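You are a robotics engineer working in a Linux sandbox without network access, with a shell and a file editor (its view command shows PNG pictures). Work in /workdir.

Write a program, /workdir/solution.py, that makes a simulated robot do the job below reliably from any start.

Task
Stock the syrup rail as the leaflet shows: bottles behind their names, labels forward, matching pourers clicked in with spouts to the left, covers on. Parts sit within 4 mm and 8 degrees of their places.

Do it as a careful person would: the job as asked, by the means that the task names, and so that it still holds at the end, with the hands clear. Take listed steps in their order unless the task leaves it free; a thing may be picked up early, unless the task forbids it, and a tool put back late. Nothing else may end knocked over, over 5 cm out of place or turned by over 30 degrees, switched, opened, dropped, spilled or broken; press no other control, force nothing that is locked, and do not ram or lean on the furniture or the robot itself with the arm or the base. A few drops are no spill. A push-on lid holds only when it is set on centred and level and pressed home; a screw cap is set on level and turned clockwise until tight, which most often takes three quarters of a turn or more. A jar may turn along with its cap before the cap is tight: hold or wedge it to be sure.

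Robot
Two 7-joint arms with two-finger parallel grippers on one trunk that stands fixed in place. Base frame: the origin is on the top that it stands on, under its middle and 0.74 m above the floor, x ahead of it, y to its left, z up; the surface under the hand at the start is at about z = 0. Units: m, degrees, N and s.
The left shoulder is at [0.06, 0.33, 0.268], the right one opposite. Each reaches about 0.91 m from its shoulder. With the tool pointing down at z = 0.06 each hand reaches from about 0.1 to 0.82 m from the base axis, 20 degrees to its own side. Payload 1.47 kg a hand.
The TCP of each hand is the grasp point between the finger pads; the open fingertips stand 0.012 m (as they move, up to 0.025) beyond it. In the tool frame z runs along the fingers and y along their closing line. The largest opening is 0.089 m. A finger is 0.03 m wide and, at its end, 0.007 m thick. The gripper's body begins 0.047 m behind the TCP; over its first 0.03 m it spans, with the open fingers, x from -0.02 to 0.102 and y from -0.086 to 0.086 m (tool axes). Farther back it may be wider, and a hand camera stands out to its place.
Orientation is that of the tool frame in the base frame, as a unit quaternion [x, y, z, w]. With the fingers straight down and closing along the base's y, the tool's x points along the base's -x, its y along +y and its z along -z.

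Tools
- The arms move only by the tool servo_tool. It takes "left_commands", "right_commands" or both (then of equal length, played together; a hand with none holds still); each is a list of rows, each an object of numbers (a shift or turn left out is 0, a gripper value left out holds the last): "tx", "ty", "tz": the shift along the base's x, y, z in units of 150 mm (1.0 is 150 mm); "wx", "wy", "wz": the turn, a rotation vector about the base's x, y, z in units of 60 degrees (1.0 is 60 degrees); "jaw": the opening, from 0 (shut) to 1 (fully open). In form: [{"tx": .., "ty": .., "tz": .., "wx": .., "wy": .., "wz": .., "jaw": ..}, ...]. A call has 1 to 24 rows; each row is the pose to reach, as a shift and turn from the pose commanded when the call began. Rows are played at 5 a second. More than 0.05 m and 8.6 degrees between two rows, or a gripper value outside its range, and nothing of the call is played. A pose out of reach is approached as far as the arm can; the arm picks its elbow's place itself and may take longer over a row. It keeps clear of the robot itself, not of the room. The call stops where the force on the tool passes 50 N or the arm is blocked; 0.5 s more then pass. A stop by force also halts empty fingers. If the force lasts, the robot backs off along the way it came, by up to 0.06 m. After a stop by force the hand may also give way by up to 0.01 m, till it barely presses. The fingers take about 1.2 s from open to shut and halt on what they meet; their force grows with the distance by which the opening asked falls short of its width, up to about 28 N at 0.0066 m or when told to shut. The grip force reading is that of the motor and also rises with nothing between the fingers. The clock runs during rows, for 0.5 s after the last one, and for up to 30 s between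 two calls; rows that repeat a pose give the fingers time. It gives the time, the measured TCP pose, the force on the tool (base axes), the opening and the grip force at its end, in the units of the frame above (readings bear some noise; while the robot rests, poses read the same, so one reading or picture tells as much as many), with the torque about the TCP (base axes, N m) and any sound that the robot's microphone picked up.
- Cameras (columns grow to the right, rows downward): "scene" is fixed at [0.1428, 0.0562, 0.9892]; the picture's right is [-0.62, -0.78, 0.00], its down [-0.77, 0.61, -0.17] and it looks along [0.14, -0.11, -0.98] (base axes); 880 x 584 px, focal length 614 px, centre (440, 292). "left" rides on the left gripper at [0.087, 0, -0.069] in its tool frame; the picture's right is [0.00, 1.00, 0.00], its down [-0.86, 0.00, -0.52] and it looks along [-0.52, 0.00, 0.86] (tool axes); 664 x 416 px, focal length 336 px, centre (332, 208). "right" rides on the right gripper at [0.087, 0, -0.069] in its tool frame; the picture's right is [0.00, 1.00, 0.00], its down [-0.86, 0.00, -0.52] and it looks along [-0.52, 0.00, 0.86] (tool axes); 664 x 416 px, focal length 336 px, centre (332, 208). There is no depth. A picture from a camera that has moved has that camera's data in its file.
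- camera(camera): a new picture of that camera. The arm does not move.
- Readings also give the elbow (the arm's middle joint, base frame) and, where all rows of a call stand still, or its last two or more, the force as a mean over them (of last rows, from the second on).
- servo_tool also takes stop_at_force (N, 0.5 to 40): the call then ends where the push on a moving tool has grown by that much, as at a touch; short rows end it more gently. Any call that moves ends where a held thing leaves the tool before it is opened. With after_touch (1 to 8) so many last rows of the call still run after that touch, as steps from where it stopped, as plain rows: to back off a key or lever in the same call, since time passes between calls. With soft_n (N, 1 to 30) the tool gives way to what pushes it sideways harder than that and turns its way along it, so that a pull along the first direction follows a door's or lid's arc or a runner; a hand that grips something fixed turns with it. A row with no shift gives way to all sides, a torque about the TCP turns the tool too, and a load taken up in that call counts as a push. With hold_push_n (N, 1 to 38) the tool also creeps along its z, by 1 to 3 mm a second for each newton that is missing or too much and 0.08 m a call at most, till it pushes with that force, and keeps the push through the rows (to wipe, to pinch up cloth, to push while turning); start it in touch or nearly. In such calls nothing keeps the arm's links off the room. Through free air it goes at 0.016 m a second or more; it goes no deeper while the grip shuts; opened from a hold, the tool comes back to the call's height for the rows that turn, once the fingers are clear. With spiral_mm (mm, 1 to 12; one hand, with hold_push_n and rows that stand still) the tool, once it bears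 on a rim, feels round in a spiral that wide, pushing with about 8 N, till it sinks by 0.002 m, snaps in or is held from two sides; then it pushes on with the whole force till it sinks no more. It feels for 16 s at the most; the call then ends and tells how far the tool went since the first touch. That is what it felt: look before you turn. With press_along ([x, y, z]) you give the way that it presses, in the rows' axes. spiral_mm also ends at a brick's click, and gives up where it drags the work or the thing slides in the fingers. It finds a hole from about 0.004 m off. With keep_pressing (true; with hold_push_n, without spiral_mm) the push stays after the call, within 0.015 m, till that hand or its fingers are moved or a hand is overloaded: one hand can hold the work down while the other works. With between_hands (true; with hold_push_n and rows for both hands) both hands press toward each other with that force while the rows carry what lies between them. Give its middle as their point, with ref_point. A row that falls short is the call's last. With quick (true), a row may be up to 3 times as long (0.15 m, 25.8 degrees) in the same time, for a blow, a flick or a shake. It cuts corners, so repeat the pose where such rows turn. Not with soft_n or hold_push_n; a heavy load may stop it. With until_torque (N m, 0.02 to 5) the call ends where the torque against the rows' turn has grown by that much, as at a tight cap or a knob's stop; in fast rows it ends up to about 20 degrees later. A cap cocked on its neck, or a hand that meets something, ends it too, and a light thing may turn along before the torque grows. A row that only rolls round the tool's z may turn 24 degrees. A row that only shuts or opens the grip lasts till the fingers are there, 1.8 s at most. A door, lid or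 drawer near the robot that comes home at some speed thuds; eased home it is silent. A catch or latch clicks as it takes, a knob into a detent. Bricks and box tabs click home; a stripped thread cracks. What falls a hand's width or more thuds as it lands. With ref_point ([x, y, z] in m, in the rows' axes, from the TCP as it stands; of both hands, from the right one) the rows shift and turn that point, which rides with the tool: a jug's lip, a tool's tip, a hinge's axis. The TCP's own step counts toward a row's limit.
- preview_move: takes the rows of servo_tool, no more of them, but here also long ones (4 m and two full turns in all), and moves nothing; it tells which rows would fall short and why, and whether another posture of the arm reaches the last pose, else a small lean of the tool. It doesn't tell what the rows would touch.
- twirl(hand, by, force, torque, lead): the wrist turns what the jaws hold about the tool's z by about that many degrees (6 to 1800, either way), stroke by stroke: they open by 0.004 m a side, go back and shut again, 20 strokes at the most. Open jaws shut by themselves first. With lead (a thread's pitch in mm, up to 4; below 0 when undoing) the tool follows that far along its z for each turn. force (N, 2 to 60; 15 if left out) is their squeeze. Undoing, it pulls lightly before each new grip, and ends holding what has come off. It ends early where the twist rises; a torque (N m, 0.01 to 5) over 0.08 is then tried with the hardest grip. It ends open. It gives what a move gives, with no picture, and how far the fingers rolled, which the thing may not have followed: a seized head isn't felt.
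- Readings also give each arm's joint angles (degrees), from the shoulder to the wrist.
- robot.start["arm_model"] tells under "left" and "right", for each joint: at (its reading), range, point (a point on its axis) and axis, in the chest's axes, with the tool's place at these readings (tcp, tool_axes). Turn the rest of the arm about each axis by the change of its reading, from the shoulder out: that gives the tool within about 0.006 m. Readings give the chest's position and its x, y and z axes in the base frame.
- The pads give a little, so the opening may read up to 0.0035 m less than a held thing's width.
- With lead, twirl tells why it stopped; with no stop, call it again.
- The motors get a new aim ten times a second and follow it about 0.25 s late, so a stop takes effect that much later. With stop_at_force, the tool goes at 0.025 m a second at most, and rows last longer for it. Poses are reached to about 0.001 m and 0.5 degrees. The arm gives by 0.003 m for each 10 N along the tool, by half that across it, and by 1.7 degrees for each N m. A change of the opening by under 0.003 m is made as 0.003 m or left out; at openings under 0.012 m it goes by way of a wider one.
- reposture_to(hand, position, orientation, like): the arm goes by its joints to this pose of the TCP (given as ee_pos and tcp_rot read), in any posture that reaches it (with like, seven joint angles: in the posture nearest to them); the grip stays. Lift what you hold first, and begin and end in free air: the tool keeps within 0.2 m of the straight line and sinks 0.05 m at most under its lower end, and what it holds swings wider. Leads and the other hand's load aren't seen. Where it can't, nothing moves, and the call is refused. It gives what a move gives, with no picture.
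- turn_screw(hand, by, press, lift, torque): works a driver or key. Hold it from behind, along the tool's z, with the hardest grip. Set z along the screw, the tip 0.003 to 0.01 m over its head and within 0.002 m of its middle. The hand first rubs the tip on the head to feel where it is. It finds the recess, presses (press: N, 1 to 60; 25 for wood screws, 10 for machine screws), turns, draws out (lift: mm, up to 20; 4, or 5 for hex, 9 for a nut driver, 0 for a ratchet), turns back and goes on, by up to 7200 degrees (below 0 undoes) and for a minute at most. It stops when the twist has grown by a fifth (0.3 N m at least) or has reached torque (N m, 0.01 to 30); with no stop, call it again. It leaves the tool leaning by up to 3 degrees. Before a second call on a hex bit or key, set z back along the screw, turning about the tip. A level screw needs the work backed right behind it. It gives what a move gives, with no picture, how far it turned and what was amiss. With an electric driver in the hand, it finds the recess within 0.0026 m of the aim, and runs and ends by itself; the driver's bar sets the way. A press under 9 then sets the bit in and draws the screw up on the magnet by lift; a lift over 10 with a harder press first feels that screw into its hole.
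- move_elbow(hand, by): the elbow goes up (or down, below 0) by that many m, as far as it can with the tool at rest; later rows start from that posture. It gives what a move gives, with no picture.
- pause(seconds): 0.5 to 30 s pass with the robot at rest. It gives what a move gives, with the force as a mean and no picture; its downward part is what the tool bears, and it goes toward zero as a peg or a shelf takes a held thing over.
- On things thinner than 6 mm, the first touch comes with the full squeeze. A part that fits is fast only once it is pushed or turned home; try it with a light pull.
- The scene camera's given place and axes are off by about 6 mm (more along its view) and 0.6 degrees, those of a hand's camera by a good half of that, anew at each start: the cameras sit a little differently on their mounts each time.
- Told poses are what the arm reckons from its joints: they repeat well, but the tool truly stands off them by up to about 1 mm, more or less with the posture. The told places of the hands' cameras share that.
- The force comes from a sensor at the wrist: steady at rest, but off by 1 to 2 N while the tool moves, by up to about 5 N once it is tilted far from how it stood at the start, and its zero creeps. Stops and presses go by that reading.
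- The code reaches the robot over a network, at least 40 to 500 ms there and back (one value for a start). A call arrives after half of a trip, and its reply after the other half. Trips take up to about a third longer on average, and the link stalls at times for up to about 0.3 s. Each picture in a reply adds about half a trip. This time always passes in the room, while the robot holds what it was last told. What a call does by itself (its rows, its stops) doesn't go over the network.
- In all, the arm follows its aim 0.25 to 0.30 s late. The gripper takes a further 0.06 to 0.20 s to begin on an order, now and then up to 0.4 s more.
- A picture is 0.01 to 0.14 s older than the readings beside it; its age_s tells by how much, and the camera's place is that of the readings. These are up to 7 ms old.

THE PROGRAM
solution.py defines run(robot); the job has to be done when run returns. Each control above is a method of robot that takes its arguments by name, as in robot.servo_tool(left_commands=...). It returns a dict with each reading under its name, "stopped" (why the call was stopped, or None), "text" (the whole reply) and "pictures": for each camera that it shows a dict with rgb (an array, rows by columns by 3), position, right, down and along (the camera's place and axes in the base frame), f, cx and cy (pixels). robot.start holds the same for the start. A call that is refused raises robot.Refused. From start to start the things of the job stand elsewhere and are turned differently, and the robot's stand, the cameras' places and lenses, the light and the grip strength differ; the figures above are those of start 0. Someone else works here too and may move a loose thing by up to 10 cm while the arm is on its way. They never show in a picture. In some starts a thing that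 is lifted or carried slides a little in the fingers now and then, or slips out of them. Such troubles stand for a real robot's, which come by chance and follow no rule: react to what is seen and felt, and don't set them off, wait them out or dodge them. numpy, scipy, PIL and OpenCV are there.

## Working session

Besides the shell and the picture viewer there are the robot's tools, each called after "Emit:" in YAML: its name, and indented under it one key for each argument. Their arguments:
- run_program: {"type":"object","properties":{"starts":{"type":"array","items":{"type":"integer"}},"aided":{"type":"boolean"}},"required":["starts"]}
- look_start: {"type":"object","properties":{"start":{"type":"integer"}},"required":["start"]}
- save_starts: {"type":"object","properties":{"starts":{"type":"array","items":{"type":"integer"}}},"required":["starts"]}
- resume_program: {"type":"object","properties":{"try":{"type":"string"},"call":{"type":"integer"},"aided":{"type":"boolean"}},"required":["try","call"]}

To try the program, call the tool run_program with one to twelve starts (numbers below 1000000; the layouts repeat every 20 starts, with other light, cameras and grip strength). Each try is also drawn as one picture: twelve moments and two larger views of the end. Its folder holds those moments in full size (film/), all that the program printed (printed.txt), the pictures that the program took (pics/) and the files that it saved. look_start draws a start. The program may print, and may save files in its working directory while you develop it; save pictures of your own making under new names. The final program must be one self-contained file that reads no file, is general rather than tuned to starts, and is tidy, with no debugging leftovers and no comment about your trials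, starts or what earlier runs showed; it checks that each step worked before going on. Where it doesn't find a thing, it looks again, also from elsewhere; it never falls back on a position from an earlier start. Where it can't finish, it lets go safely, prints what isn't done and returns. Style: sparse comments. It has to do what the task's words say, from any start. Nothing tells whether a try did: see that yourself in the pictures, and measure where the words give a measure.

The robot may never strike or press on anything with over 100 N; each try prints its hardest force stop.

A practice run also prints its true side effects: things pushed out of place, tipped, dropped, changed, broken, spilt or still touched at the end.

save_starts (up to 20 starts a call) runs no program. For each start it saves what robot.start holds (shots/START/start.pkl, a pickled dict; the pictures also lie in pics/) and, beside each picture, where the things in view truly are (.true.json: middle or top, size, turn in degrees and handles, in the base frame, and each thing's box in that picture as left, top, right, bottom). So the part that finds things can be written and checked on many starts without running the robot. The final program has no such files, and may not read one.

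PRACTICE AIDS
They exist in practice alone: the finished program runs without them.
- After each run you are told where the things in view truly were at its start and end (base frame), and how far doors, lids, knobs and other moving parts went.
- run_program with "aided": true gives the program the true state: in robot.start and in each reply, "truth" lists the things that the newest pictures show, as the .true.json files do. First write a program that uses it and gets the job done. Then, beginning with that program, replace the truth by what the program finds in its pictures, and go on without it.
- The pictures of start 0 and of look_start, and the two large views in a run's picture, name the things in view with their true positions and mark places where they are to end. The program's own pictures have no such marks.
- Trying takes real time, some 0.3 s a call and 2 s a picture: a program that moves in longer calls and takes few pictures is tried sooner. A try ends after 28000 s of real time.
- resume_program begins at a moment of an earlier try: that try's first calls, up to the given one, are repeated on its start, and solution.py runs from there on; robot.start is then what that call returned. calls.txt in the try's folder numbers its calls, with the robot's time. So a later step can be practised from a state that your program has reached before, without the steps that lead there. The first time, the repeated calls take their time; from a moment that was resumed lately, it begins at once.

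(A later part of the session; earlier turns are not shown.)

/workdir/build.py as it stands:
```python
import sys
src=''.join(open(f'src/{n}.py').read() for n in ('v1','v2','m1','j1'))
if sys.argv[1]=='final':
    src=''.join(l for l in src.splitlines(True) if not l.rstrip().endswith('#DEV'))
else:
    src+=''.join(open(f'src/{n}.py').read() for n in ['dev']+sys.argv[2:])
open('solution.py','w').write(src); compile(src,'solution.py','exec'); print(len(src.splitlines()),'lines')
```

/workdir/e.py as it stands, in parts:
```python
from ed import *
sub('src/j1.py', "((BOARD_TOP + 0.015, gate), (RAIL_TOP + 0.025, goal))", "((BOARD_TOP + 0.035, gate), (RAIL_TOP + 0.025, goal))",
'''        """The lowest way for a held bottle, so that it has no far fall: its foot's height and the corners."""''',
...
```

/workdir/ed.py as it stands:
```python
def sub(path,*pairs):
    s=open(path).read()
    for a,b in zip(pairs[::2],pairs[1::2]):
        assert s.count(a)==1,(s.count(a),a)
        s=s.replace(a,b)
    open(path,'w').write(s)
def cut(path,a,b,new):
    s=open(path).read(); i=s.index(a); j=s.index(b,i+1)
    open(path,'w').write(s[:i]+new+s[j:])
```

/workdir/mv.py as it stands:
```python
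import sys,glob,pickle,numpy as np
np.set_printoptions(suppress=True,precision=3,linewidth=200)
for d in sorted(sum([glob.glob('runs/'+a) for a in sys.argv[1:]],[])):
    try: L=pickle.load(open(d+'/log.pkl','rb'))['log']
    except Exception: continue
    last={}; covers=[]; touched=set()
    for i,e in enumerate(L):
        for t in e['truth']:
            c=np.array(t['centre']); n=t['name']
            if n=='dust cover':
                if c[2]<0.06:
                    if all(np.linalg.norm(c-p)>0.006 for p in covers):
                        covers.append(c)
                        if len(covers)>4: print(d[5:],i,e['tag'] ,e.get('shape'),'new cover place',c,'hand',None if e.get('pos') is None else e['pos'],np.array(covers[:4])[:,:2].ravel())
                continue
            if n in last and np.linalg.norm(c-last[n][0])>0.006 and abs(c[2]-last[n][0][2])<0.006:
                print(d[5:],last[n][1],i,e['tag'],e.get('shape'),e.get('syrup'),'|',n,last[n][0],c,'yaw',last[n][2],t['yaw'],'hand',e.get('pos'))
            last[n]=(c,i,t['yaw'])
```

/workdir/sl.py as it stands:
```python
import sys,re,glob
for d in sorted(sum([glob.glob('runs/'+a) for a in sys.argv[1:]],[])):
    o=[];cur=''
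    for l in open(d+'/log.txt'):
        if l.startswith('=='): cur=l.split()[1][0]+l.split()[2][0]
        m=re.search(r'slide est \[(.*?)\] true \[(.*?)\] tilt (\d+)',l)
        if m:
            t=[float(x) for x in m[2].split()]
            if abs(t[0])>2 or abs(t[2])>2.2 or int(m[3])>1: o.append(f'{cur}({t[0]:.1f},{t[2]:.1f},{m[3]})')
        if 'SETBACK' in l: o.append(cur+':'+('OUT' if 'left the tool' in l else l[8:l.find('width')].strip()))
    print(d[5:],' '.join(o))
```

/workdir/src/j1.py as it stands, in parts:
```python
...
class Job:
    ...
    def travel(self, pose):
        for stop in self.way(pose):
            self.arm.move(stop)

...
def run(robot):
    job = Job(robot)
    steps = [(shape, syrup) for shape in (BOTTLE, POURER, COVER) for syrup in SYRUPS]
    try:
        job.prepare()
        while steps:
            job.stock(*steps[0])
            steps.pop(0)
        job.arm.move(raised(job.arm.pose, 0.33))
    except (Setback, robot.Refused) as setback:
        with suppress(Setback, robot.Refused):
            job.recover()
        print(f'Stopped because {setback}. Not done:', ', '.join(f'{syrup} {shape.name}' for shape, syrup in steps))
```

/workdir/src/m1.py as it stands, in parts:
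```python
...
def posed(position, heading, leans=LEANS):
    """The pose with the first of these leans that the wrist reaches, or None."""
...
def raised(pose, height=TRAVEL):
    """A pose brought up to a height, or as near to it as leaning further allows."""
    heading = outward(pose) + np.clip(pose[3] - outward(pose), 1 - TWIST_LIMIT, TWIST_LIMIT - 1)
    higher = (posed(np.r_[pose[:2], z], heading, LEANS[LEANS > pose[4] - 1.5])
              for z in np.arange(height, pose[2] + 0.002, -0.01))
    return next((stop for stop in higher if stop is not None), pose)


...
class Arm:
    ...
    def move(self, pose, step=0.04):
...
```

```bash
cd /workdir && grep -v FINAL runs/021_start110/log.txt | cut -c1-260
```

```text
== cover honey 0 call 0
  survey [' 0.87 e1', ' 0.84 e2', ' 0.72 e2']
    observe  #2 c6 h-119 l2 fit 0.93 [ 341.301 -301.694   14.841] err [ 0.9 -1.   2.8] tilt 0
    observe  #3 c11 h-26 l2 fit 0.92 [ 340.961 -301.854   15.415] err [ 0.6 -1.2  3.4] tilt 0
    choose [  0.341  -0.302   0.099 -31.027   2.      0.   ] wish -66 room 9 []
    around   #4 c15 h-31 l2 fit 0.82 [ 340.372 -301.412   15.413] err [-0.  -0.7  3.4] tilt 0
    choose [  0.349  -0.001   0.272 -13.898   2.      0.   ] wish -14 room 18 []
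    route [ 0.349 -0.001] 0.24
    held     #5 c22 h-14 l2 fit 0.80 [348.66   -0.579 233.005] err [1.3 0.1 2. ] tilt 0
    slide est [-0.022  0.783 -0.002] true [-1.231  0.396 -2.007] tilt 0
    target [-0.997 -0.905] 0.92 shift [-0.994 -1.205]
    down True 2.5 0.6 0.0337
    covered 0.74
lower True [ 0.349 -0.001  0.226] 1.3
    SHOT 33 [([0.274, -0.373, 0.039], 139.0, 0), ([0.289, -0.301, 0.039], 165.0, 0), ([0.33, -0.365, 0.039], -90.0, 0), ([0.349, -0.002, 0.186], -73.0, 0)]
    press 14 45.1 [ 0.422 -0.351 -4.096] None
    SHOT 50 [([0.274, -0.373, 0.039], 139.0, 0), ([0.289, -0.301, 0.039], 165.0, 0), ([0.33, -0.365, 0.039], -90.0, 0), ([0.349, -0.002, 0.186], -73.0, 0)]
    SHOT 53 [([0.274, -0.373, 0.039], 139.0, 0), ([0.289, -0.301, 0.039], 165.0, 0), ([0.33, -0.365, 0.039], -90.0, 0), ([0.349, -0.001, 0.186], -73.0, 0)]
```

View /workdir/runs/021_start110/film.png

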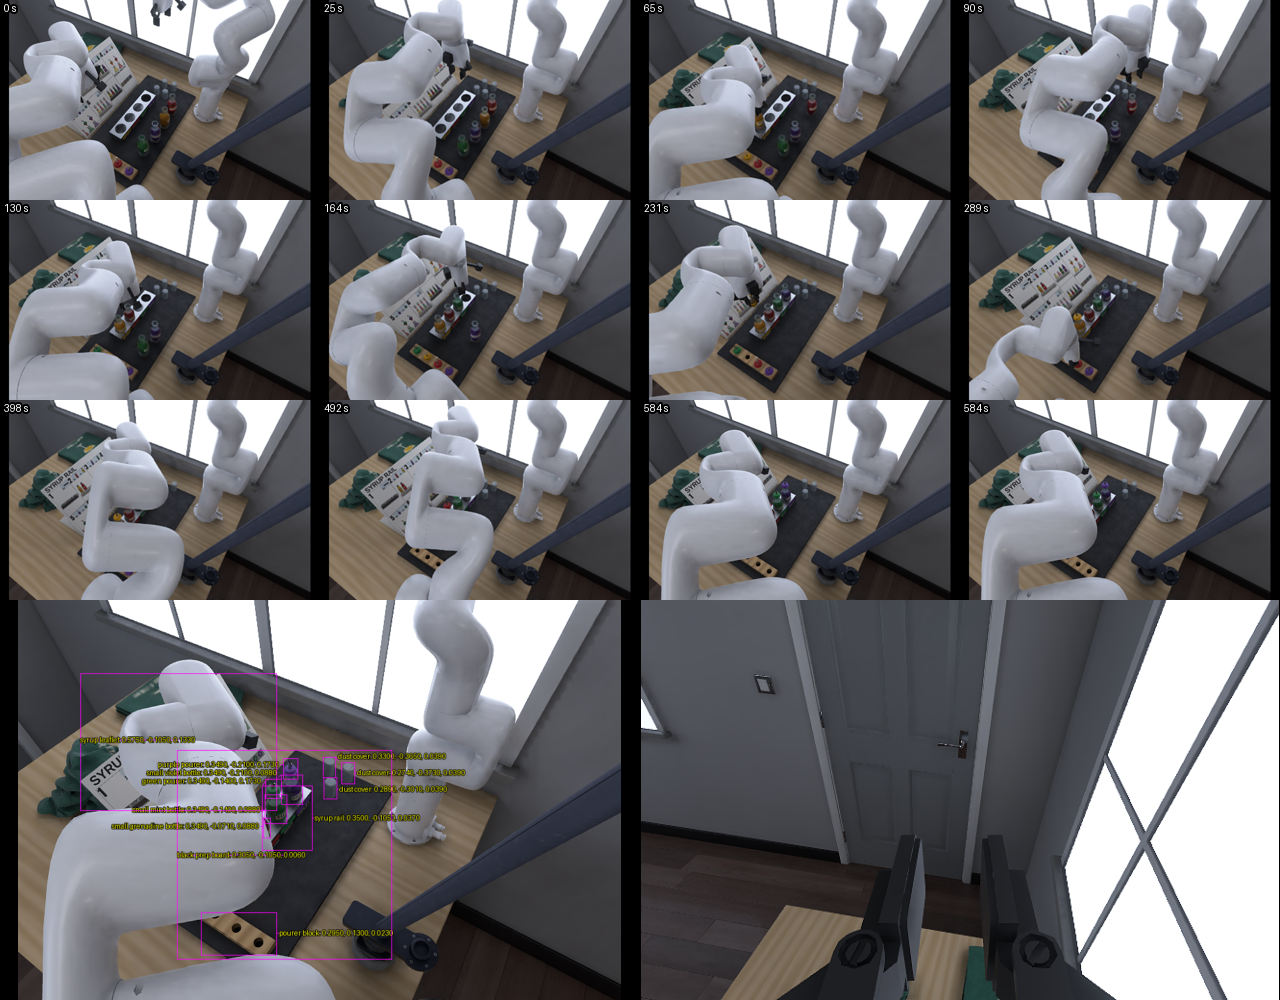

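```bash
cd /workdir && python3 - <<'E'
from ed import *
sub('src/j1.py',"        job.arm.move(raised(job.arm.pose, 0.33))\n","        job.travel(posed(np.array([0.36, 0.3, 0.33]), -60))\n")
E
python3 build.py dev
```

```text
1133 lines
```

Emit:
run_program:
  starts: [200,201,202,203,204,205,206,207,208,209,210,211]
  aided: true

```text
start 200: the program ran to its end; ended at 853 s after 569 calls; force stops 0; side effects: none; picture: runs/022_start200/film.png
truly, at the start (base frame, m): small honey bottle middle [0.253, -0.097, 0.08], turned -50.0 degrees; dust cover middle [0.31, -0.315, 0.039], turned -90.0 degrees; small grenadine bottle middle [0.261, -0.18, 0.08], turned -115.0 degrees; dust cover middle [0.322, -0.251, 0.039], turned -90.0 degrees; small mint bottle middle [0.261, 0.07, 0.08], turned -75.0 degrees; dust cover middle [0.369, -0.332, 0.039], turned -142.0 degrees; small violet bottle middle [0.251, -0.013, 0.08], turned -140.0 degrees; dust cover middle [0.392, -0.251, 0.039], turned -90.0 degrees; yellow pourer middle [0.374, 0.18, 0.051], turned -20.0 degrees; red pourer middle [0.316, 0.18, 0.051], turned 110.0 degrees; green pourer middle [0.432, 0.18, 0.051], turned -150.0 degrees; purple pourer middle [0.258, 0.18, 0.051], turned 40.0 degrees; pourer block middle [0.345, 0.18, 0.023], turned -90.0 degrees; syrup rail middle [0.4, -0.055, 0.037], turned -90.0 degrees; syrup leaflet middle [0.625, -0.055, 0.133], turned -90.0 degrees; black prep board middle [0.355, -0.055, 0.006], turned -90.0 degrees
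truly, at the end (base frame, m): small honey bottle middle [0.4, 0.049, 0.088], turned -90.0 degrees; dust cover middle [0.401, -0.16, 0.186], turned -71.0 degrees; small grenadine bottle middle [0.401, -0.021, 0.088], turned -91.0 degrees; dust cover middle [0.401, -0.022, 0.186], turned -64.0 degrees; small mint bottle middle [0.401, -0.091, 0.088], turned -90.0 degrees; dust cover middle [0.401, -0.091, 0.186], turned -128.0 degrees; small violet bottle middle [0.401, -0.161, 0.088], turned -93.0 degrees; dust cover middle [0.4, 0.049, 0.186], turned -69.0 degrees; yellow pourer middle [0.4, 0.049, 0.173], turned -90.0 degrees; red pourer middle [0.401, -0.021, 0.173], turned -91.0 degrees; green pourer middle [0.401, -0.091, 0.173], turned -90.0 degrees; purple pourer middle [0.401, -0.161, 0.173], turned -92.0 degrees; pourer block middle [0.345, 0.18, 0.023], turned -90.0 degrees

start 201: the program ran to its end; ended at 782 s after 528 calls; force stops 0; side effects: none; picture: runs/022_start201/film.png
truly, at the start (base frame, m): small honey bottle middle [0.253, -0.097, 0.08], turned -50.0 degrees; dust cover middle [0.303, -0.321, 0.039], turned -123.0 degrees; small grenadine bottle middle [0.261, -0.18, 0.08], turned -115.0 degrees; dust cover middle [0.322, -0.251, 0.039], turned -90.0 degrees; small mint bottle middle [0.261, 0.07, 0.08], turned -75.0 degrees; dust cover middle [0.38, -0.315, 0.039], turned -90.0 degrees; small violet bottle middle [0.251, -0.013, 0.08], turned -140.0 degrees; dust cover middle [0.392, -0.251, 0.039], turned -90.0 degrees; yellow pourer middle [0.374, 0.18, 0.051], turned -20.0 degrees; red pourer middle [0.316, 0.18, 0.051], turned 110.0 degrees; green pourer middle [0.432, 0.18, 0.051], turned -150.0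 degrees; purple pourer middle [0.258, 0.18, 0.051], turned 40.0 degrees; syrup rail middle [0.4, -0.055, 0.037], turned -90.0 degrees; pourer block middle [0.345, 0.18, 0.023], turned -90.0 degrees; black prep board middle [0.355, -0.055, 0.006], turned -90.0 degrees; syrup leaflet middle [0.625, -0.055, 0.133], turned -90.0 degrees
truly, at the end (base frame, m): small honey bottle middle [0.4, 0.051, 0.088], turned -90.0 degrees; dust cover middle [0.4, -0.09, 0.186], turned -105.0 degrees; small grenadine bottle middle [0.401, -0.02, 0.088], turned -90.0 degrees; dust cover middle [0.4, -0.02, 0.186], turned -70.0 degrees; small mint bottle middle [0.4, -0.09, 0.088], turned -92.0 degrees; dust cover middle [0.4, -0.16, 0.186], turned -81.0 degrees; small violet bottle middle [0.399, -0.16, 0.088], turned -90.0 degrees; dust cover middle [0.4, 0.051, 0.186], turned -69.0 degrees; yellow pourer middle [0.4, 0.051, 0.173], turned -92.0 degrees; red pourer middle [0.401, -0.02, 0.173], turned -88.0 degrees; green pourer middle [0.4, -0.09, 0.173], turned -92.0 degrees; purple pourer middle [0.399, -0.16, 0.173], turned -89.0 degrees; pourer block middle [0.345, 0.18, 0.023], turned -90.0 degrees

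start 202: the program ran to its end; ended at 709 s after 543 calls; force stops 0; side effects: none; picture: runs/022_start202/film.png
truly, at the start (base frame, m): small honey bottle middle [0.217, -0.158, 0.08], turned -123.0 degrees; dust cover middle [0.259, -0.381, 0.039], turned -52.0 degrees; small grenadine bottle middle [0.224, -0.234, 0.08], turned -99.0 degrees; dust cover middle [0.272, -0.301, 0.039], turned -90.0 degrees; small mint bottle middle [0.231, 0.023, 0.08], turned 43.0 degrees; dust cover middle [0.322, -0.382, 0.039], turned -57.0 degrees; small violet bottle middle [0.201, -0.063, 0.08], turned -140.0 degrees; dust cover middle [0.342, -0.301, 0.039], turned -90.0 degrees; yellow pourer middle [0.324, 0.13, 0.051], turned -20.0 degrees; red pourer middle [0.266, 0.13, 0.051], turned 110.0 degrees; green pourer middle [0.382, 0.13, 0.051], turned -150.0 degrees; purple pourer middle [0.208, 0.13, 0.051], turned 40.0 degrees; syrup leaflet middle [0.575, -0.105, 0.133], turned -90.0 degrees; syrup rail middle [0.35, -0.105, 0.037], turned -90.0 degrees; pourer block middle [0.295, 0.13, 0.023], turned -90.0 degrees; black prep board middle [0.305, -0.105, 0.006], turned -90.0 degrees
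truly, at the end (base frame, m): small honey bottle middle [0.349, -0.001, 0.088], turned -91.0 degrees; dust cover middle [0.35, -0.21, 0.186], turned -40.0 degrees; small grenadine bottle middle [0.35, -0.071, 0.088], turned -91.0 degrees; dust cover middle [0.35, -0.07, 0.186], turned -72.0 degrees; small mint bottle middle [0.35, -0.141, 0.088], turned -88.0 degrees; dust cover middle [0.349, -0.141, 0.186], turned -65.0 degrees; small violet bottle middle [0.35, -0.21, 0.088], turned -90.0 degrees; dust cover middle [0.35, -0.001, 0.186], turned -73.0 degrees; yellow pourer middle [0.349, -0.001, 0.173], turned -91.0 degrees; red pourer middle [0.35, -0.071, 0.173], turned -93.0 degrees; green pourer middle [0.35, -0.141, 0.173], turned -89.0 degrees; purple pourer middle [0.35, -0.21, 0.173], turned -87.0 degrees; pourer block middle [0.295, 0.13, 0.023], turned -90.0 degrees

start 203: the program ran to its end; ended at 767 s after 534 calls; force stops 0; side effects: none; picture: runs/022_start203/film.png
truly, at the start (base frame, m): small honey bottle middle [0.203, -0.147, 0.08], turned -50.0 degrees; dust cover middle [0.26, -0.365, 0.039], turned -90.0 degrees; small grenadine bottle middle [0.194, -0.232, 0.08], turned -139.0 degrees; dust cover middle [0.272, -0.301, 0.039], turned -90.0 degrees; small mint bottle middle [0.2, 0.04, 0.08], turned 14.0 degrees; dust cover middle [0.33, -0.365, 0.039], turned -90.0 degrees; small violet bottle middle [0.201, -0.063, 0.08], turned -140.0 degrees; dust cover middle [0.327, -0.293, 0.039], turned 36.0 degrees; yellow pourer middle [0.324, 0.13, 0.051], turned -20.0 degrees; red pourer middle [0.266, 0.13, 0.051], turned 110.0 degrees; green pourer middle [0.382, 0.13, 0.051], turned -150.0 degrees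; purple pourer middle [0.208, 0.13, 0.051], turned 40.0 degrees; syrup leaflet middle [0.575, -0.105, 0.133], turned -90.0 degrees; syrup rail middle [0.35, -0.105, 0.037], turned -90.0 degrees; pourer block middle [0.295, 0.13, 0.023], turned -90.0 degrees; black prep board middle [0.305, -0.105, 0.006], turned -90.0 degrees
truly, at the end (base frame, m): small honey bottle middle [0.35, 0.0, 0.088], turned -90.0 degrees; dust cover middle [0.35, -0.212, 0.186], turned -77.0 degrees; small grenadine bottle middle [0.351, -0.071, 0.088], turned -88.0 degrees; dust cover middle [0.351, -0.071, 0.186], turned -72.0 degrees; small mint bottle middle [0.349, -0.14, 0.088], turned -90.0 degrees; dust cover middle [0.349, -0.14, 0.186], turned -80.0 degrees; small violet bottle middle [0.35, -0.211, 0.088], turned -90.0 degrees; dust cover middle [0.35, 0.0, 0.186], turned 54.0 degrees; yellow pourer middle [0.35, 0.0, 0.173], turned -88.0 degrees; red pourer middle [0.351, -0.071, 0.173], turned -88.0 degrees; green pourer middle [0.349, -0.14, 0.173], turned -89.0 degrees; purple pourer middle [0.35, -0.211, 0.173], turned -89.0 degrees; pourer block middle [0.295, 0.13, 0.023], turned -90.0 degrees

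start 204: the program ran to its end; ended at 769 s after 552 calls; force stops 0; side effects: none; picture: runs/022_start204/film.png
truly, at the start (base frame, m): small honey bottle middle [0.253, -0.147, 0.08], turned -50.0 degrees; dust cover middle [0.31, -0.365, 0.039], turned -90.0 degrees; small grenadine bottle middle [0.261, -0.23, 0.08], turned -115.0 degrees; dust cover middle [0.322, -0.301, 0.039], turned -90.0 degrees; small mint bottle middle [0.261, 0.02, 0.08], turned -75.0 degrees; dust cover middle [0.38, -0.365, 0.039], turned -90.0 degrees; small violet bottle middle [0.251, -0.063, 0.08], turned -140.0 degrees; dust cover middle [0.392, -0.301, 0.039], turned -90.0 degrees; yellow pourer middle [0.374, 0.13, 0.051], turned -20.0 degrees; red pourer middle [0.316, 0.13, 0.051], turned 110.0 degrees; green pourer middle [0.432, 0.13, 0.051], turned -150.0 degrees; purple pourer middle [0.258, 0.13, 0.051], turned 40.0 degrees; syrup leaflet middle [0.625, -0.105, 0.133], turned -90.0 degrees; syrup rail middle [0.4, -0.105, 0.037], turned -90.0 degrees; pourer block middle [0.345, 0.13, 0.023], turned -90.0 degrees; black prep board middle [0.355, -0.105, 0.006], turned -90.0 degrees
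truly, at the end (base frame, m): small honey bottle middle [0.4, -0.001, 0.088], turned -90.0 degrees; dust cover middle [0.399, -0.211, 0.186], turned -77.0 degrees; small grenadine bottle middle [0.399, -0.07, 0.088], turned -92.0 degrees; dust cover middle [0.399, -0.07, 0.186], turned -72.0 degrees; small mint bottle middle [0.399, -0.141, 0.088], turned -93.0 degrees; dust cover middle [0.399, -0.14, 0.186], turned -79.0 degrees; small violet bottle middle [0.399, -0.211, 0.088], turned -90.0 degrees; dust cover middle [0.399, -0.001, 0.186], turned -72.0 degrees; yellow pourer middle [0.4, -0.001, 0.173], turned -91.0 degrees; red pourer middle [0.399, -0.07, 0.173], turned -92.0 degrees; green pourer middle [0.399, -0.141, 0.173], turned -91.0 degrees; purple pourer middle [0.399, -0.211, 0.173], turned -90.0 degrees; pourer block middle [0.344, 0.13, 0.023], turned -90.0 degrees

start 205: the program ran to its end; ended at 787 s after 509 calls; force stops 0; side effects: none; picture: runs/022_start205/film.png
truly, at the start (base frame, m): small honey bottle middle [0.203, -0.147, 0.08], turned -50.0 degrees; dust cover middle [0.26, -0.365, 0.039], turned -90.0 degrees; small grenadine bottle middle [0.211, -0.23, 0.08], turned -115.0 degrees; dust cover middle [0.285, -0.304, 0.039], turned 164.0 degrees; small mint bottle middle [0.211, 0.02, 0.08], turned -75.0 degrees; dust cover middle [0.33, -0.365, 0.039], turned -90.0 degrees; small violet bottle middle [0.201, -0.063, 0.08], turned -140.0 degrees; dust cover middle [0.356, -0.305, 0.039], turned 120.0 degrees; yellow pourer middle [0.324, 0.13, 0.051], turned -20.0 degrees; red pourer middle [0.266, 0.13, 0.051], turned 110.0 degrees; green pourer middle [0.382, 0.13, 0.051], turned -150.0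 degrees; purple pourer middle [0.208, 0.13, 0.051], turned 40.0 degrees; syrup leaflet middle [0.575, -0.105, 0.133], turned -90.0 degrees; syrup rail middle [0.35, -0.105, 0.037], turned -90.0 degrees; black prep board middle [0.305, -0.105, 0.006], turned -90.0 degrees; pourer block middle [0.295, 0.13, 0.023], turned -90.0 degrees
truly, at the end (base frame, m): small honey bottle middle [0.351, -0.001, 0.088], turned -91.0 degrees; dust cover middle [0.35, -0.21, 0.186], turned -78.0 degrees; small grenadine bottle middle [0.349, -0.07, 0.088], turned -92.0 degrees; dust cover middle [0.349, -0.07, 0.186], turned 180.0 degrees; small mint bottle middle [0.35, -0.141, 0.088], turned -91.0 degrees; dust cover middle [0.349, -0.141, 0.186], turned -80.0 degrees; small violet bottle middle [0.35, -0.21, 0.088], turned -88.0 degrees; dust cover middle [0.351, -0.001, 0.186], turned 135.0 degrees; yellow pourer middle [0.351, -0.001, 0.173], turned -89.0 degrees; red pourer middle [0.349, -0.07, 0.173], turned -94.0 degrees; green pourer middle [0.35, -0.141, 0.173], turned -90.0 degrees; purple pourer middle [0.35, -0.21, 0.173], turned -88.0 degrees; pourer block middle [0.295, 0.13, 0.023], turned -90.0 degrees

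start 206: the program ran to its end; ended at 853 s after 573 calls; force stops 0; side effects: none; picture: runs/022_start206/film.png
truly, at the start (base frame, m): small honey bottle middle [0.203, -0.147, 0.08], turned -50.0 degrees; dust cover middle [0.26, -0.365, 0.039], turned -90.0 degrees; small grenadine bottle middle [0.194, -0.232, 0.08], turned -124.0 degrees; dust cover middle [0.272, -0.301, 0.039], turned -90.0 degrees; small mint bottle middle [0.211, 0.02, 0.08], turned -75.0 degrees; dust cover middle [0.33, -0.365, 0.039], turned -90.0 degrees; small violet bottle middle [0.201, -0.063, 0.08], turned -140.0 degrees; dust cover middle [0.342, -0.301, 0.039], turned -90.0 degrees; yellow pourer middle [0.324, 0.13, 0.051], turned -20.0 degrees; red pourer middle [0.266, 0.13, 0.051], turned 110.0 degrees; green pourer middle [0.382, 0.13, 0.051], turned -150.0 degrees; purple pourer middle [0.208, 0.13, 0.051], turned 40.0 degrees; pourer block middle [0.295, 0.13, 0.023], turned -90.0 degrees; syrup rail middle [0.35, -0.105, 0.037], turned -90.0 degrees; syrup leaflet middle [0.575, -0.105, 0.133], turned -90.0 degrees; black prep board middle [0.305, -0.105, 0.006], turned -90.0 degrees
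truly, at the end (base frame, m): small honey bottle middle [0.351, -0.001, 0.088], turned -90.0 degrees; dust cover middle [0.351, -0.212, 0.186], turned -77.0 degrees; small grenadine bottle middle [0.35, -0.071, 0.088], turned -90.0 degrees; dust cover middle [0.35, -0.071, 0.186], turned -72.0 degrees; small mint bottle middle [0.351, -0.141, 0.088], turned -91.0 degrees; dust cover middle [0.351, -0.141, 0.186], turned -80.0 degrees; small violet bottle middle [0.35, -0.211, 0.088], turned -88.0 degrees; dust cover middle [0.351, -0.001, 0.186], turned -73.0 degrees; yellow pourer middle [0.351, -0.001, 0.173], turned -89.0 degrees; red pourer middle [0.35, -0.071, 0.173], turned -91.0 degrees; green pourer middle [0.351, -0.141, 0.173], turned -90.0 degrees; purple pourer middle [0.35, -0.211, 0.173], turned -89.0 degrees; pourer block middle [0.295, 0.13, 0.023], turned -90.0 degrees

start 207: the program ran to its end; ended at 1042 s after 659 calls; force stops 0; side effects: none; picture: runs/022_start207/film.png
truly, at the start (base frame, m): small honey bottle middle [0.203, -0.147, 0.08], turned -50.0 degrees; dust cover middle [0.269, -0.376, 0.039], turned -31.0 degrees; small grenadine bottle middle [0.211, -0.23, 0.08], turned -115.0 degrees; dust cover middle [0.272, -0.301, 0.039], turned -90.0 degrees; small mint bottle middle [0.211, 0.02, 0.08], turned -75.0 degrees; dust cover middle [0.33, -0.365, 0.039], turned -90.0 degrees; small violet bottle middle [0.201, -0.063, 0.08], turned -140.0 degrees; dust cover middle [0.342, -0.301, 0.039], turned -90.0 degrees; yellow pourer middle [0.324, 0.13, 0.051], turned -20.0 degrees; red pourer middle [0.266, 0.13, 0.051], turned 110.0 degrees; purple pourer middle [0.208, 0.13, 0.051], turned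 40.0 degrees; syrup leaflet middle [0.575, -0.105, 0.133], turned -90.0 degrees; syrup rail middle [0.35, -0.105, 0.037], turned -90.0 degrees; pourer block middle [0.295, 0.13, 0.023], turned -90.0 degrees; black prep board middle [0.305, -0.105, 0.006], turned -90.0 degrees; green t-shirt middle [0.858, 0.007, 0.044], its own corners (two of the hem, then the upper outer ends) [[0.952, 0.015, 0.004], [0.848, -0.012, 0.002], [0.939, 0.136, 0.012], [0.927, -0.052, 0.001]], the middle of its top edge [0.748, 0.039, 0.004], 12% lying open
truly, at the end (base frame, m): small honey bottle middle [0.351, -0.001, 0.088], turned -91.0 degrees; dust cover middle [0.351, -0.14, 0.186], turned -15.0 degrees; small grenadine bottle middle [0.351, -0.071, 0.088], turned -90.0 degrees; dust cover middle [0.35, -0.07, 0.186], turned -72.0 degrees; small mint bottle middle [0.351, -0.14, 0.088], turned -90.0 degrees; dust cover middle [0.354, -0.441, 0.017], turned 156.0 degrees; small violet bottle middle [0.35, -0.209, 0.088], turned -90.0 degrees; dust cover middle [0.351, -0.001, 0.186], turned -80.0 degrees; yellow pourer middle [0.351, -0.001, 0.173], turned -91.0 degrees; red pourer middle [0.351, -0.071, 0.173], turned -89.0 degrees; green pourer middle [0.351, -0.14, 0.173], turned -89.0 degrees; purple pourer middle [0.35, -0.209, 0.173], turned -90.0 degrees; syrup rail middle [0.35, -0.105, 0.037], turned -90.0 degrees; black prep board middle [0.305, -0.105, 0.006], turned -90.0 degrees; pourer block middle [0.295, 0.131, 0.023], turned -90.0 degrees; syrup leaflet middle [0.575, -0.105, 0.133], turned -90.0 degrees
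Stopped because the cover was not found. Not done: violet cover

start 208: the program ran to its end; ended at 859 s after 503 calls; force stops 0; side effects: none; picture: runs/022_start208/film.png
truly, at the start (base frame, m): small honey bottle middle [0.203, -0.147, 0.08], turned -50.0 degrees; dust cover middle [0.26, -0.365, 0.039], turned -90.0 degrees; small grenadine bottle middle [0.192, -0.235, 0.08], turned 142.0 degrees; dust cover middle [0.272, -0.301, 0.039], turned -90.0 degrees; small mint bottle middle [0.211, 0.02, 0.08], turned -75.0 degrees; dust cover middle [0.33, -0.365, 0.039], turned -90.0 degrees; small violet bottle middle [0.201, -0.063, 0.08], turned -140.0 degrees; dust cover middle [0.356, -0.305, 0.039], turned 163.0 degrees; yellow pourer middle [0.324, 0.13, 0.051], turned -20.0 degrees; red pourer middle [0.266, 0.13, 0.051], turned 110.0 degrees; green pourer middle [0.382, 0.13, 0.051], turned -150.0 degrees; purple pourer middle [0.208, 0.13, 0.051], turned 40.0 degrees; pourer block middle [0.295, 0.13, 0.023], turned -90.0 degrees; syrup rail middle [0.35, -0.105, 0.037], turned -90.0 degrees; black prep board middle [0.305, -0.105, 0.006], turned -90.0 degrees; syrup leaflet middle [0.575, -0.105, 0.133], turned -90.0 degrees
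truly, at the end (base frame, m): small honey bottle middle [0.351, -0.001, 0.088], turned -91.0 degrees; dust cover middle [0.349, -0.21, 0.186], turned -78.0 degrees; small grenadine bottle middle [0.351, -0.069, 0.088], turned -90.0 degrees; dust cover middle [0.349, -0.14, 0.186], turned -77.0 degrees; small mint bottle middle [0.349, -0.141, 0.088], turned -91.0 degrees; dust cover middle [0.35, -0.069, 0.186], turned -75.0 degrees; small violet bottle middle [0.35, -0.21, 0.088], turned -90.0 degrees; dust cover middle [0.351, -0.001, 0.186], turned -180.0 degrees; yellow pourer middle [0.351, -0.001, 0.173], turned -90.0 degrees; red pourer middle [0.351, -0.069, 0.173], turned -90.0 degrees; green pourer middle [0.349, -0.141, 0.173], turned -91.0 degrees; purple pourer middle [0.35, -0.21, 0.173], turned -89.0 degrees; pourer block middle [0.295, 0.13, 0.023], turned -90.0 degrees

start 209: the program ran to its end; ended at 704 s after 519 calls; force stops 0; side effects: none; picture: runs/022_start209/film.png
truly, at the start (base frame, m): small honey bottle middle [0.203, -0.147, 0.08], turned -50.0 degrees; dust cover middle [0.26, -0.365, 0.039], turned -90.0 degrees; small grenadine bottle middle [0.222, -0.233, 0.08], turned -177.0 degrees; dust cover middle [0.272, -0.301, 0.039], turned -90.0 degrees; small mint bottle middle [0.211, 0.02, 0.08], turned -75.0 degrees; dust cover middle [0.33, -0.365, 0.039], turned -90.0 degrees; small violet bottle middle [0.201, -0.063, 0.08], turned -140.0 degrees; dust cover middle [0.342, -0.301, 0.039], turned -90.0 degrees; yellow pourer middle [0.324, 0.13, 0.051], turned -20.0 degrees; red pourer middle [0.266, 0.13, 0.051], turned 110.0 degrees; green pourer middle [0.382, 0.13, 0.051], turned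 -150.0 degrees; purple pourer middle [0.208, 0.13, 0.051], turned 40.0 degrees; syrup rail middle [0.35, -0.105, 0.037], turned -90.0 degrees; pourer block middle [0.295, 0.13, 0.023], turned -90.0 degrees; syrup leaflet middle [0.575, -0.105, 0.133], turned -90.0 degrees; black prep board middle [0.305, -0.105, 0.006], turned -90.0 degrees
truly, at the end (base frame, m): small honey bottle middle [0.351, -0.001, 0.088], turned -90.0 degrees; dust cover middle [0.351, -0.211, 0.186], turned -77.0 degrees; small grenadine bottle middle [0.351, -0.071, 0.088], turned -91.0 degrees; dust cover middle [0.351, -0.141, 0.186], turned -77.0 degrees; small mint bottle middle [0.351, -0.141, 0.088], turned -92.0 degrees; dust cover middle [0.351, -0.07, 0.186], turned -79.0 degrees; small violet bottle middle [0.351, -0.211, 0.088], turned -87.0 degrees; dust cover middle [0.352, -0.002, 0.186], turned -73.0 degrees; yellow pourer middle [0.351, -0.001, 0.173], turned -88.0 degrees; red pourer middle [0.351, -0.071, 0.173], turned -92.0 degrees; green pourer middle [0.351, -0.141, 0.173], turned -91.0 degrees; purple pourer middle [0.351, -0.211, 0.173], turned -88.0 degrees; pourer block middle [0.295, 0.13, 0.023], turned -90.0 degrees

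start 210: the program ran to its end; ended at 717 s after 527 calls; force stops 0; side effects: none; picture: runs/022_start210/film.png
truly, at the start (base frame, m): small honey bottle middle [0.203, -0.147, 0.08], turned -50.0 degrees; dust cover middle [0.274, -0.373, 0.039], turned 139.0 degrees; small grenadine bottle middle [0.211, -0.23, 0.08], turned -115.0 degrees; dust cover middle [0.289, -0.301, 0.039], turned 165.0 degrees; small mint bottle middle [0.211, 0.02, 0.08], turned -75.0 degrees; dust cover middle [0.33, -0.365, 0.039], turned -90.0 degrees; small violet bottle middle [0.201, -0.063, 0.08], turned -140.0 degrees; dust cover middle [0.342, -0.301, 0.039], turned -90.0 degrees; yellow pourer middle [0.324, 0.13, 0.051], turned -20.0 degrees; red pourer middle [0.266, 0.13, 0.051], turned 110.0 degrees; green pourer middle [0.382, 0.13, 0.051], turned -150.0 degrees; purple pourer middle [0.208, 0.13, 0.051], turned 40.0 degrees; syrup leaflet middle [0.575, -0.105, 0.133], turned -90.0 degrees; syrup rail middle [0.35, -0.105, 0.037], turned -90.0 degrees; black prep board middle [0.305, -0.105, 0.006], turned -90.0 degrees; pourer block middle [0.295, 0.13, 0.023], turned -90.0 degrees
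truly, at the end (base frame, m): small honey bottle middle [0.349, -0.001, 0.088], turned -91.0 degrees; dust cover middle [0.35, -0.21, 0.186], turned 150.0 degrees; small grenadine bottle middle [0.351, -0.071, 0.088], turned -91.0 degrees; dust cover middle [0.351, -0.071, 0.186], turned -179.0 degrees; small mint bottle middle [0.35, -0.141, 0.088], turned -91.0 degrees; dust cover middle [0.35, -0.141, 0.186], turned -84.0 degrees; small violet bottle middle [0.35, -0.21, 0.088], turned -91.0 degrees; dust cover middle [0.349, -0.001, 0.186], turned -73.0 degrees; yellow pourer middle [0.349, -0.001, 0.173], turned -89.0 degrees; red pourer middle [0.351, -0.071, 0.173], turned -91.0 degrees; green pourer middle [0.35, -0.141, 0.173], turned -91.0 degrees; purple pourer middle [0.35, -0.21, 0.173], turned -89.0 degrees; pourer block middle [0.295, 0.13, 0.023], turned -90.0 degrees

start 211: the program ran to its end; ended at 759 s after 581 calls; force stops 0; side effects: none; picture: runs/022_start211/film.png
truly, at the start (base frame, m): small honey bottle middle [0.203, -0.147, 0.08], turned -50.0 degrees; dust cover middle [0.271, -0.375, 0.039], turned -179.0 degrees; small grenadine bottle middle [0.211, -0.23, 0.08], turned -115.0 degrees; dust cover middle [0.255, -0.315, 0.039], turned -25.0 degrees; small mint bottle middle [0.211, 0.02, 0.08], turned -75.0 degrees; dust cover middle [0.33, -0.365, 0.039], turned -90.0 degrees; small violet bottle middle [0.201, -0.063, 0.08], turned -140.0 degrees; dust cover middle [0.342, -0.301, 0.039], turned -90.0 degrees; yellow pourer middle [0.324, 0.13, 0.051], turned -20.0 degrees; red pourer middle [0.266, 0.13, 0.051], turned 110.0 degrees; green pourer middle [0.382, 0.13, 0.051], turned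 -150.0 degrees; purple pourer middle [0.208, 0.13, 0.051], turned 40.0 degrees; syrup leaflet middle [0.575, -0.105, 0.133], turned -90.0 degrees; syrup rail middle [0.35, -0.105, 0.037], turned -90.0 degrees; pourer block middle [0.295, 0.13, 0.023], turned -90.0 degrees; black prep board middle [0.305, -0.105, 0.006], turned -90.0 degrees
truly, at the end (base frame, m): small honey bottle middle [0.35, -0.001, 0.088], turned -90.0 degrees; dust cover middle [0.351, -0.141, 0.186], turned -165.0 degrees; small grenadine bottle middle [0.349, -0.071, 0.088], turned -92.0 degrees; dust cover middle [0.349, -0.071, 0.186], turned -6.0 degrees; small mint bottle middle [0.351, -0.141, 0.088], turned -92.0 degrees; dust cover middle [0.351, -0.21, 0.186], turned -70.0 degrees; small violet bottle middle [0.351, -0.21, 0.088], turned -90.0 degrees; dust cover middle [0.349, -0.001, 0.186], turned -83.0 degrees; yellow pourer middle [0.35, -0.001, 0.173], turned -89.0 degrees; red pourer middle [0.349, -0.071, 0.173], turned -90.0 degrees; green pourer middle [0.351, -0.141, 0.173], turned -91.0 degrees; purple pourer middle [0.351, -0.21, 0.173], turned -89.0 degrees; pourer block middle [0.294, 0.13, 0.023], turned -90.0 degrees
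```

```bash
cd /workdir; python3 sl.py '022*'; python3 mv.py '022*' 2>&1 | tail -20; sed -n '/== cover mint/,$p' runs/022_start207/log.txt | grep -v FINAL | cut -c1-250 | head -70
```

```text
022_start200 bh(-0.1,-3.5,0) bm:OUT
022_start201 
022_start202 cm(-0.9,-3.4,0)
022_start203 pm(-0.1,-3.5,0)
022_start204 pv(2.1,-1.3,0) cm(-0.2,-3.3,0)
022_start205 
022_start206 bm:OUT
022_start207 pm(2.1,-0.4,0) pv(-2.7,-0.4,0) cg:OUT cv:the cover was not found cv:the cover was not found cv:the cover was not found cv:the cover was not found
022_start208 
022_start209 bv(0.9,2.4,0) pm(1.1,2.6,0) pv(0.2,2.9,0) ch(0.7,3.5,0) cg:the cover is not where it was expected
022_start210 cm:the cover is not where it was expected
022_start211 cg:OUT cv(0.2,-3.6,0)
022_start207 93  None new cover place [ 0.333 -0.431  0.017] hand [ 0.33  -0.365  0.279] [ 0.269 -0.376  0.272 -0.301  0.33  -0.365  0.342 -0.301]
022_start207 94  None new cover place [ 0.354 -0.441  0.017] hand [ 0.331 -0.365  0.279] [ 0.269 -0.376  0.272 -0.301  0.33  -0.365  0.342 -0.301]
022_start209 85 observe cover new cover place [ 0.396 -0.344  0.039] hand [ 0.329 -0.366  0.106] [ 0.26  -0.365  0.272 -0.301  0.33  -0.365  0.342 -0.301]
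022_start210 92 observe cover new cover place [ 0.393 -0.338  0.039] hand [ 0.33  -0.365  0.105] [ 0.274 -0.373  0.289 -0.301  0.33  -0.365  0.342 -0.301]
022_start211 94  None new cover place [ 0.324 -0.422  0.028] hand [ 0.329 -0.364  0.264] [ 0.271 -0.375  0.255 -0.315  0.33  -0.365  0.342 -0.301]
== cover mint 792.2 call 510
  survey []
  survey [' 0.74 e1']
    observe  #107 c519 h-61 l12 fit 0.87 [ 270.016 -375.249   11.085] err [ 0.5  0.3 -0.9] tilt 0
    observe  #108 c522 h-113 l16 fit 0.87 [ 269.913 -375.789   10.634] err [ 0.4 -0.3 -1.4] tilt 0
    choose [  0.27   -0.376   0.095 -73.437  12.      0.   ] wish -73 room 6 []
    around   #109 c526 h-73 l12 fit 0.82 [ 270.071 -375.388   10.636] err [ 0.6  0.1 -1.4] tilt 0
    choose [  0.352  -0.14    0.272 -58.198  12.      0.   ] wish -58 room 21 []
    route [ 0.352 -0.14 ] 0.24
    held     #110 c533 h-58 l12 fit 0.75 [ 352.84  -139.998  233.759] err [ 0.3 -0.5 -0.2] tilt 0
    slide est [ 0.354  1.329 -0.   ] true [-0.23   1.284  0.241] tilt 0
    target [0.006 0.447] 0.8 shift [-1.12  -0.005]
    down True -0.7 0.6 0.0312
    covered 0.75
== cover violet 837.4 call 540
  survey []
  survey []
  survey []
  survey []
  survey []
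  survey []
  survey []
  survey []
SETBACK the cover was not found width 0.0464 [   0.26   -0.06    0.39 -170.      0.      0.  ]
  survey []
  survey []
  survey []
  survey []
  survey []
  survey []
  survey []
  survey []
SETBACK the cover was not found width 0.0464 [   0.26   -0.06    0.39 -170.      0.      0.  ]
  survey []
  survey []
  survey []
  survey []
  survey []
  survey []
  survey []
  survey []
SETBACK the cover was not found width 0.0464 [   0.26   -0.06    0.39 -170.      0.      0.  ]
  survey []
  survey []
  survey []
  survey []
  survey []
  survey []
  survey []
  survey []
SETBACK the cover was not found width 0.0464 [   0.26   -0.06    0.39 -170.      0.      0.  ]
```

```bash
cd /workdir && for s in 207 211; do sed -n '/== cover gren/,/== cover mint/p' runs/022_start$s/log.txt | grep -v FINAL | cut -c1-330 ; done; sed -n '/== cover violet/,$p' runs/022_start211/log.txt | grep -v FINAL | cut -c1-250; grep -B4 -A3 SETBACK runs/022_start20[06]/log.txt | cut -c1-260
```

```text
== cover grenadine 707.9 call 454
  survey [' 0.81 e1', ' 0.79 e0']
    observe  #91 c460 h-116 l20 fit 0.86 [ 330.841 -365.196   11.226] err [ 0.3 -0.7 -0.8] tilt 0
    observe  #92 c463 h-29 l18 fit 0.82 [ 330.794 -365.113   11.261] err [ 0.3 -0.6 -0.7] tilt 0
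    choose [   0.331   -0.365    0.095 -123.716   26.       0.   ] wish -69 room 12 []
    around   #93 c467 h-124 l26 fit 0.87 [ 330.719 -365.486   11.26 ] err [ 0.2 -1.  -0.7] tilt 0
    choose [   0.351   -0.071    0.272 -109.011   26.       0.   ] wish -109 room 21 []
    route [ 0.351 -0.071] 0.24
      ! 471 servo_tool ['heard: thud', 'stopped in row 11 (left hand): the held thing left the tool; the commanded pose is now the measured one']
SETBACK stopped in row 11 (left hand): the held thing left the tool; the commanded pose is now the measured one width 0.0 [   0.33    -0.365    0.279 -123.514   42.131   -0.305]
    SHOT 472 [([0.269, -0.376, 0.039], -31.0, 0), ([0.272, -0.301, 0.039], -90.0, 0), ([0.333, -0.431, 0.017], 156.0, 91), ([0.351, -0.001, 0.186], -80.0, 0)]
    SHOT 474 [([0.269, -0.376, 0.039], -31.0, 0), ([0.272, -0.301, 0.039], -90.0, 0), ([0.354, -0.441, 0.017], 156.0, 91), ([0.351, -0.001, 0.186], -80.0, 0)]
    covered 0.18
    covered 0.22
    covered 0.17
  survey [' 0.79 e0']
    observe  #100 c489 h-116 l0 fit 0.85 [ 272.562 -301.85    11.651] err [ 0.1 -1.3 -0.3] tilt 0
    observe  #101 c492 h-31 l0 fit 0.87 [ 272.554 -300.214   11.558] err [ 0.1  0.3 -0.4] tilt 0
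    choose [  0.273  -0.3     0.096 -71.362   0.      0.   ] wish -71 room 30 []
    around   #102 c496 h-71 l0 fit 0.83 [ 273.24  -300.976   11.556] err [ 0.7 -0.5 -0.4] tilt 0
    choose [  0.351  -0.071   0.272 -54.011   0.      0.   ] wish -54 room 22 []
    route [ 0.351 -0.071] 0.24
    held     #103 c503 h-54 l0 fit 0.69 [352.846 -71.039 232.801] err [ 0.4 -0.5 -0.2] tilt 0
    slide est [0.752 1.254 0.001] true [0.129 1.272 0.2  ] tilt 0
    target [0.564 0.799] 0.86 shift [-1.218  1.056]
    down True 0.0 0.4 0.032
    covered 0.63
== cover mint 792.2 call 510
== cover grenadine 594.3 call 454
  survey [' 0.80 e0', ' 0.73 e0']
    observe  #92 c460 h-117 l22 fit 0.81 [ 330.651 -364.137   10.656] err [ 0.6  1.  -1.3] tilt 0
    observe  #93 c463 h-29 l18 fit 0.77 [ 330.473 -364.811   11.994] err [ 0.4  0.3 -0. ] tilt 0
    choose [   0.33    -0.365    0.096 -123.73    26.       0.   ] wish -69 room 10 []
    around   #94 c467 h-124 l26 fit 0.85 [ 330.603 -364.287   11.993] err [ 0.5  0.9 -0. ] tilt 0
    choose [   0.35    -0.071    0.272 -109.113   26.       0.   ] wish -109 room 21 []
    route [ 0.35  -0.071] 0.24
      ! 471 servo_tool ['heard: thud', 'stopped in row 10 (left hand): the held thing left the tool; the commanded pose is now the measured one']
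SETBACK stopped in row 10 (left hand): the held thing left the tool; the commanded pose is now the measured one width 0.0 [   0.329   -0.364    0.264 -123.538   40.599   -0.139]
    SHOT 472 [([0.271, -0.375, 0.039], -179.0, 0), ([0.255, -0.315, 0.039], -25.0, 0), ([0.324, -0.422, 0.028], -80.0, 4), ([0.349, -0.001, 0.186], -83.0, 0)]
    SHOT 475 [([0.271, -0.375, 0.039], -179.0, 0), ([0.255, -0.315, 0.039], -25.0, 0), ([0.323, -0.42, 0.027], -80.0, 0), ([0.349, -0.001, 0.186], -83.0, 0)]
    covered 0.22
    covered 0.21
    covered 0.13
  survey [' 0.76 e0']
    observe  #101 c490 h-117 l0 fit 0.83 [ 254.865 -314.925   11.888] err [-0.2  0.2 -0.1] tilt 0
    observe  #102 c493 h-33 l0 fit 0.87 [ 255.019 -314.914   11.604] err [-0.1  0.2 -0.4] tilt 0
    choose [  0.255  -0.315   0.096 -73.175   0.      0.   ] wish -73 room 31 []
    around   #103 c497 h-73 l0 fit 0.82 [ 255.214 -314.752   11.603] err [ 0.1  0.4 -0.4] tilt 0
    choose [  0.35   -0.071   0.272 -54.113   0.      0.   ] wish -54 room 23 []
    route [ 0.35  -0.071] 0.24
    held     #104 c504 h-54 l0 fit 0.68 [349.575 -70.437 233.3  ] err [-0.5 -0.3 -0.7] tilt 0
    slide est [-0.154 -0.484  0.   ] true [-0.089  0.097  0.7  ] tilt 0
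    target [-0.623 -0.319] 0.86 shift [-0.365 -0.469]
    down True -0.2 1.0 0.0315
    covered 0.64
== cover mint 664.1 call 511
== cover violet 703.0 call 541
  survey []
  survey []
  survey []
  survey [' 0.75 e9']
    observe  #117 c557 h-114 l34 fit 0.76 [ 322.618 -422.017   10.906] err [-0.5 -1.9 10.9] tilt 0
    observe  #118 c560 h-56 l28 fit 0.73 [ 323.505 -420.53     3.802] err [ 0.4 -0.4  3.8] tilt 0
    choose [  0.324  -0.421   0.088 -85.654  26.      0.   ] wish -71 room 14 []
    around   #119 c564 h-86 l26 fit 0.75 [ 323.567 -422.671    3.803] err [ 0.5 -2.5  3.8] tilt 0
    choose [  0.351  -0.21    0.272 -76.714  26.      0.   ] wish -77 room 24 []
    route [ 0.351 -0.21 ] 0.24
    held     #120 c571 h-77 l26 fit 0.75 [ 349.886 -210.851  232.632] err [-0.2 -0.7  3.6] tilt 0
    slide est [ 0.874 -0.983 -0.001] true [ 0.237 -0.63  -3.633] tilt 0
    target [-0.129 -0.514] 0.62 shift [0.546 0.385]
    down True 3.7 0.9 0.0318
    covered 0.71
runs/022_start200/log.txt-    around   #25 c110 h-44 l0 fit 0.75 [261.895  70.393  12.056] err [-0.2  0.3  0.1] tilt 0
runs/022_start200/log.txt-    choose [  0.401  -0.09    0.214 -59.431   0.      0.   ] wish -59 room 27 []
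runs/022_start200/log.txt-    route [ 0.323  0.025  0.325 -0.09 ] 0.047
runs/022_start200/log.txt-      ! 114 servo_tool ['stopped in row 1 (left hand): the held thing left the tool; the commanded pose is now the measured one']
runs/022_start200/log.txt:SETBACK stopped in row 1 (left hand): the held thing left the tool; the commanded pose is now the measured one width 0.0 [  0.262   0.07    0.168 -43.795  -0.17   -0.192]
runs/022_start200/log.txt-    SHOT 115 [([0.261, 0.071, 0.08], -79.0, 0)]
runs/022_start200/log.txt-    SHOT 118 [([0.261, 0.071, 0.08], -79.0, 0)]
runs/022_start200/log.txt-    observe  #28 c121 h-125 l0 fit 0.25 [409.985 -80.457  21.926] err [ 147.8 -151.5    9.9] tilt 0
--
runs/022_start206/log.txt-    around   #29 c137 h-53 l0 fit 0.70 [210.889  20.752  11.621] err [-0.   0.6 -0.4] tilt 0
runs/022_start206/log.txt-    choose [  0.35   -0.14    0.214 -69.245   0.      0.   ] wish -69 room 30 []
runs/022_start206/log.txt-    route [ 0.272 -0.025  0.274 -0.14 ] 0.047
runs/022_start206/log.txt-      ! 141 servo_tool ['stopped in row 1 (left hand): the held thing left the tool; the commanded pose is now the measured one']
runs/022_start206/log.txt:SETBACK stopped in row 1 (left hand): the held thing left the tool; the commanded pose is now the measured one width 0.0 [  0.211   0.021   0.174 -53.079   0.102   0.051]
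runs/022_start206/log.txt-    SHOT 142 [([0.212, 0.017, 0.08], -79.0, 0)]
runs/022_start206/log.txt-    SHOT 145 [([0.212, 0.017, 0.08], -79.0, 0)]
runs/022_start206/log.txt-    observe  #32 c148 h-125 l0 fit 0.31 [ 359.976 -129.335   18.126] err [ 148.  -146.5    6.1] tilt 0
```

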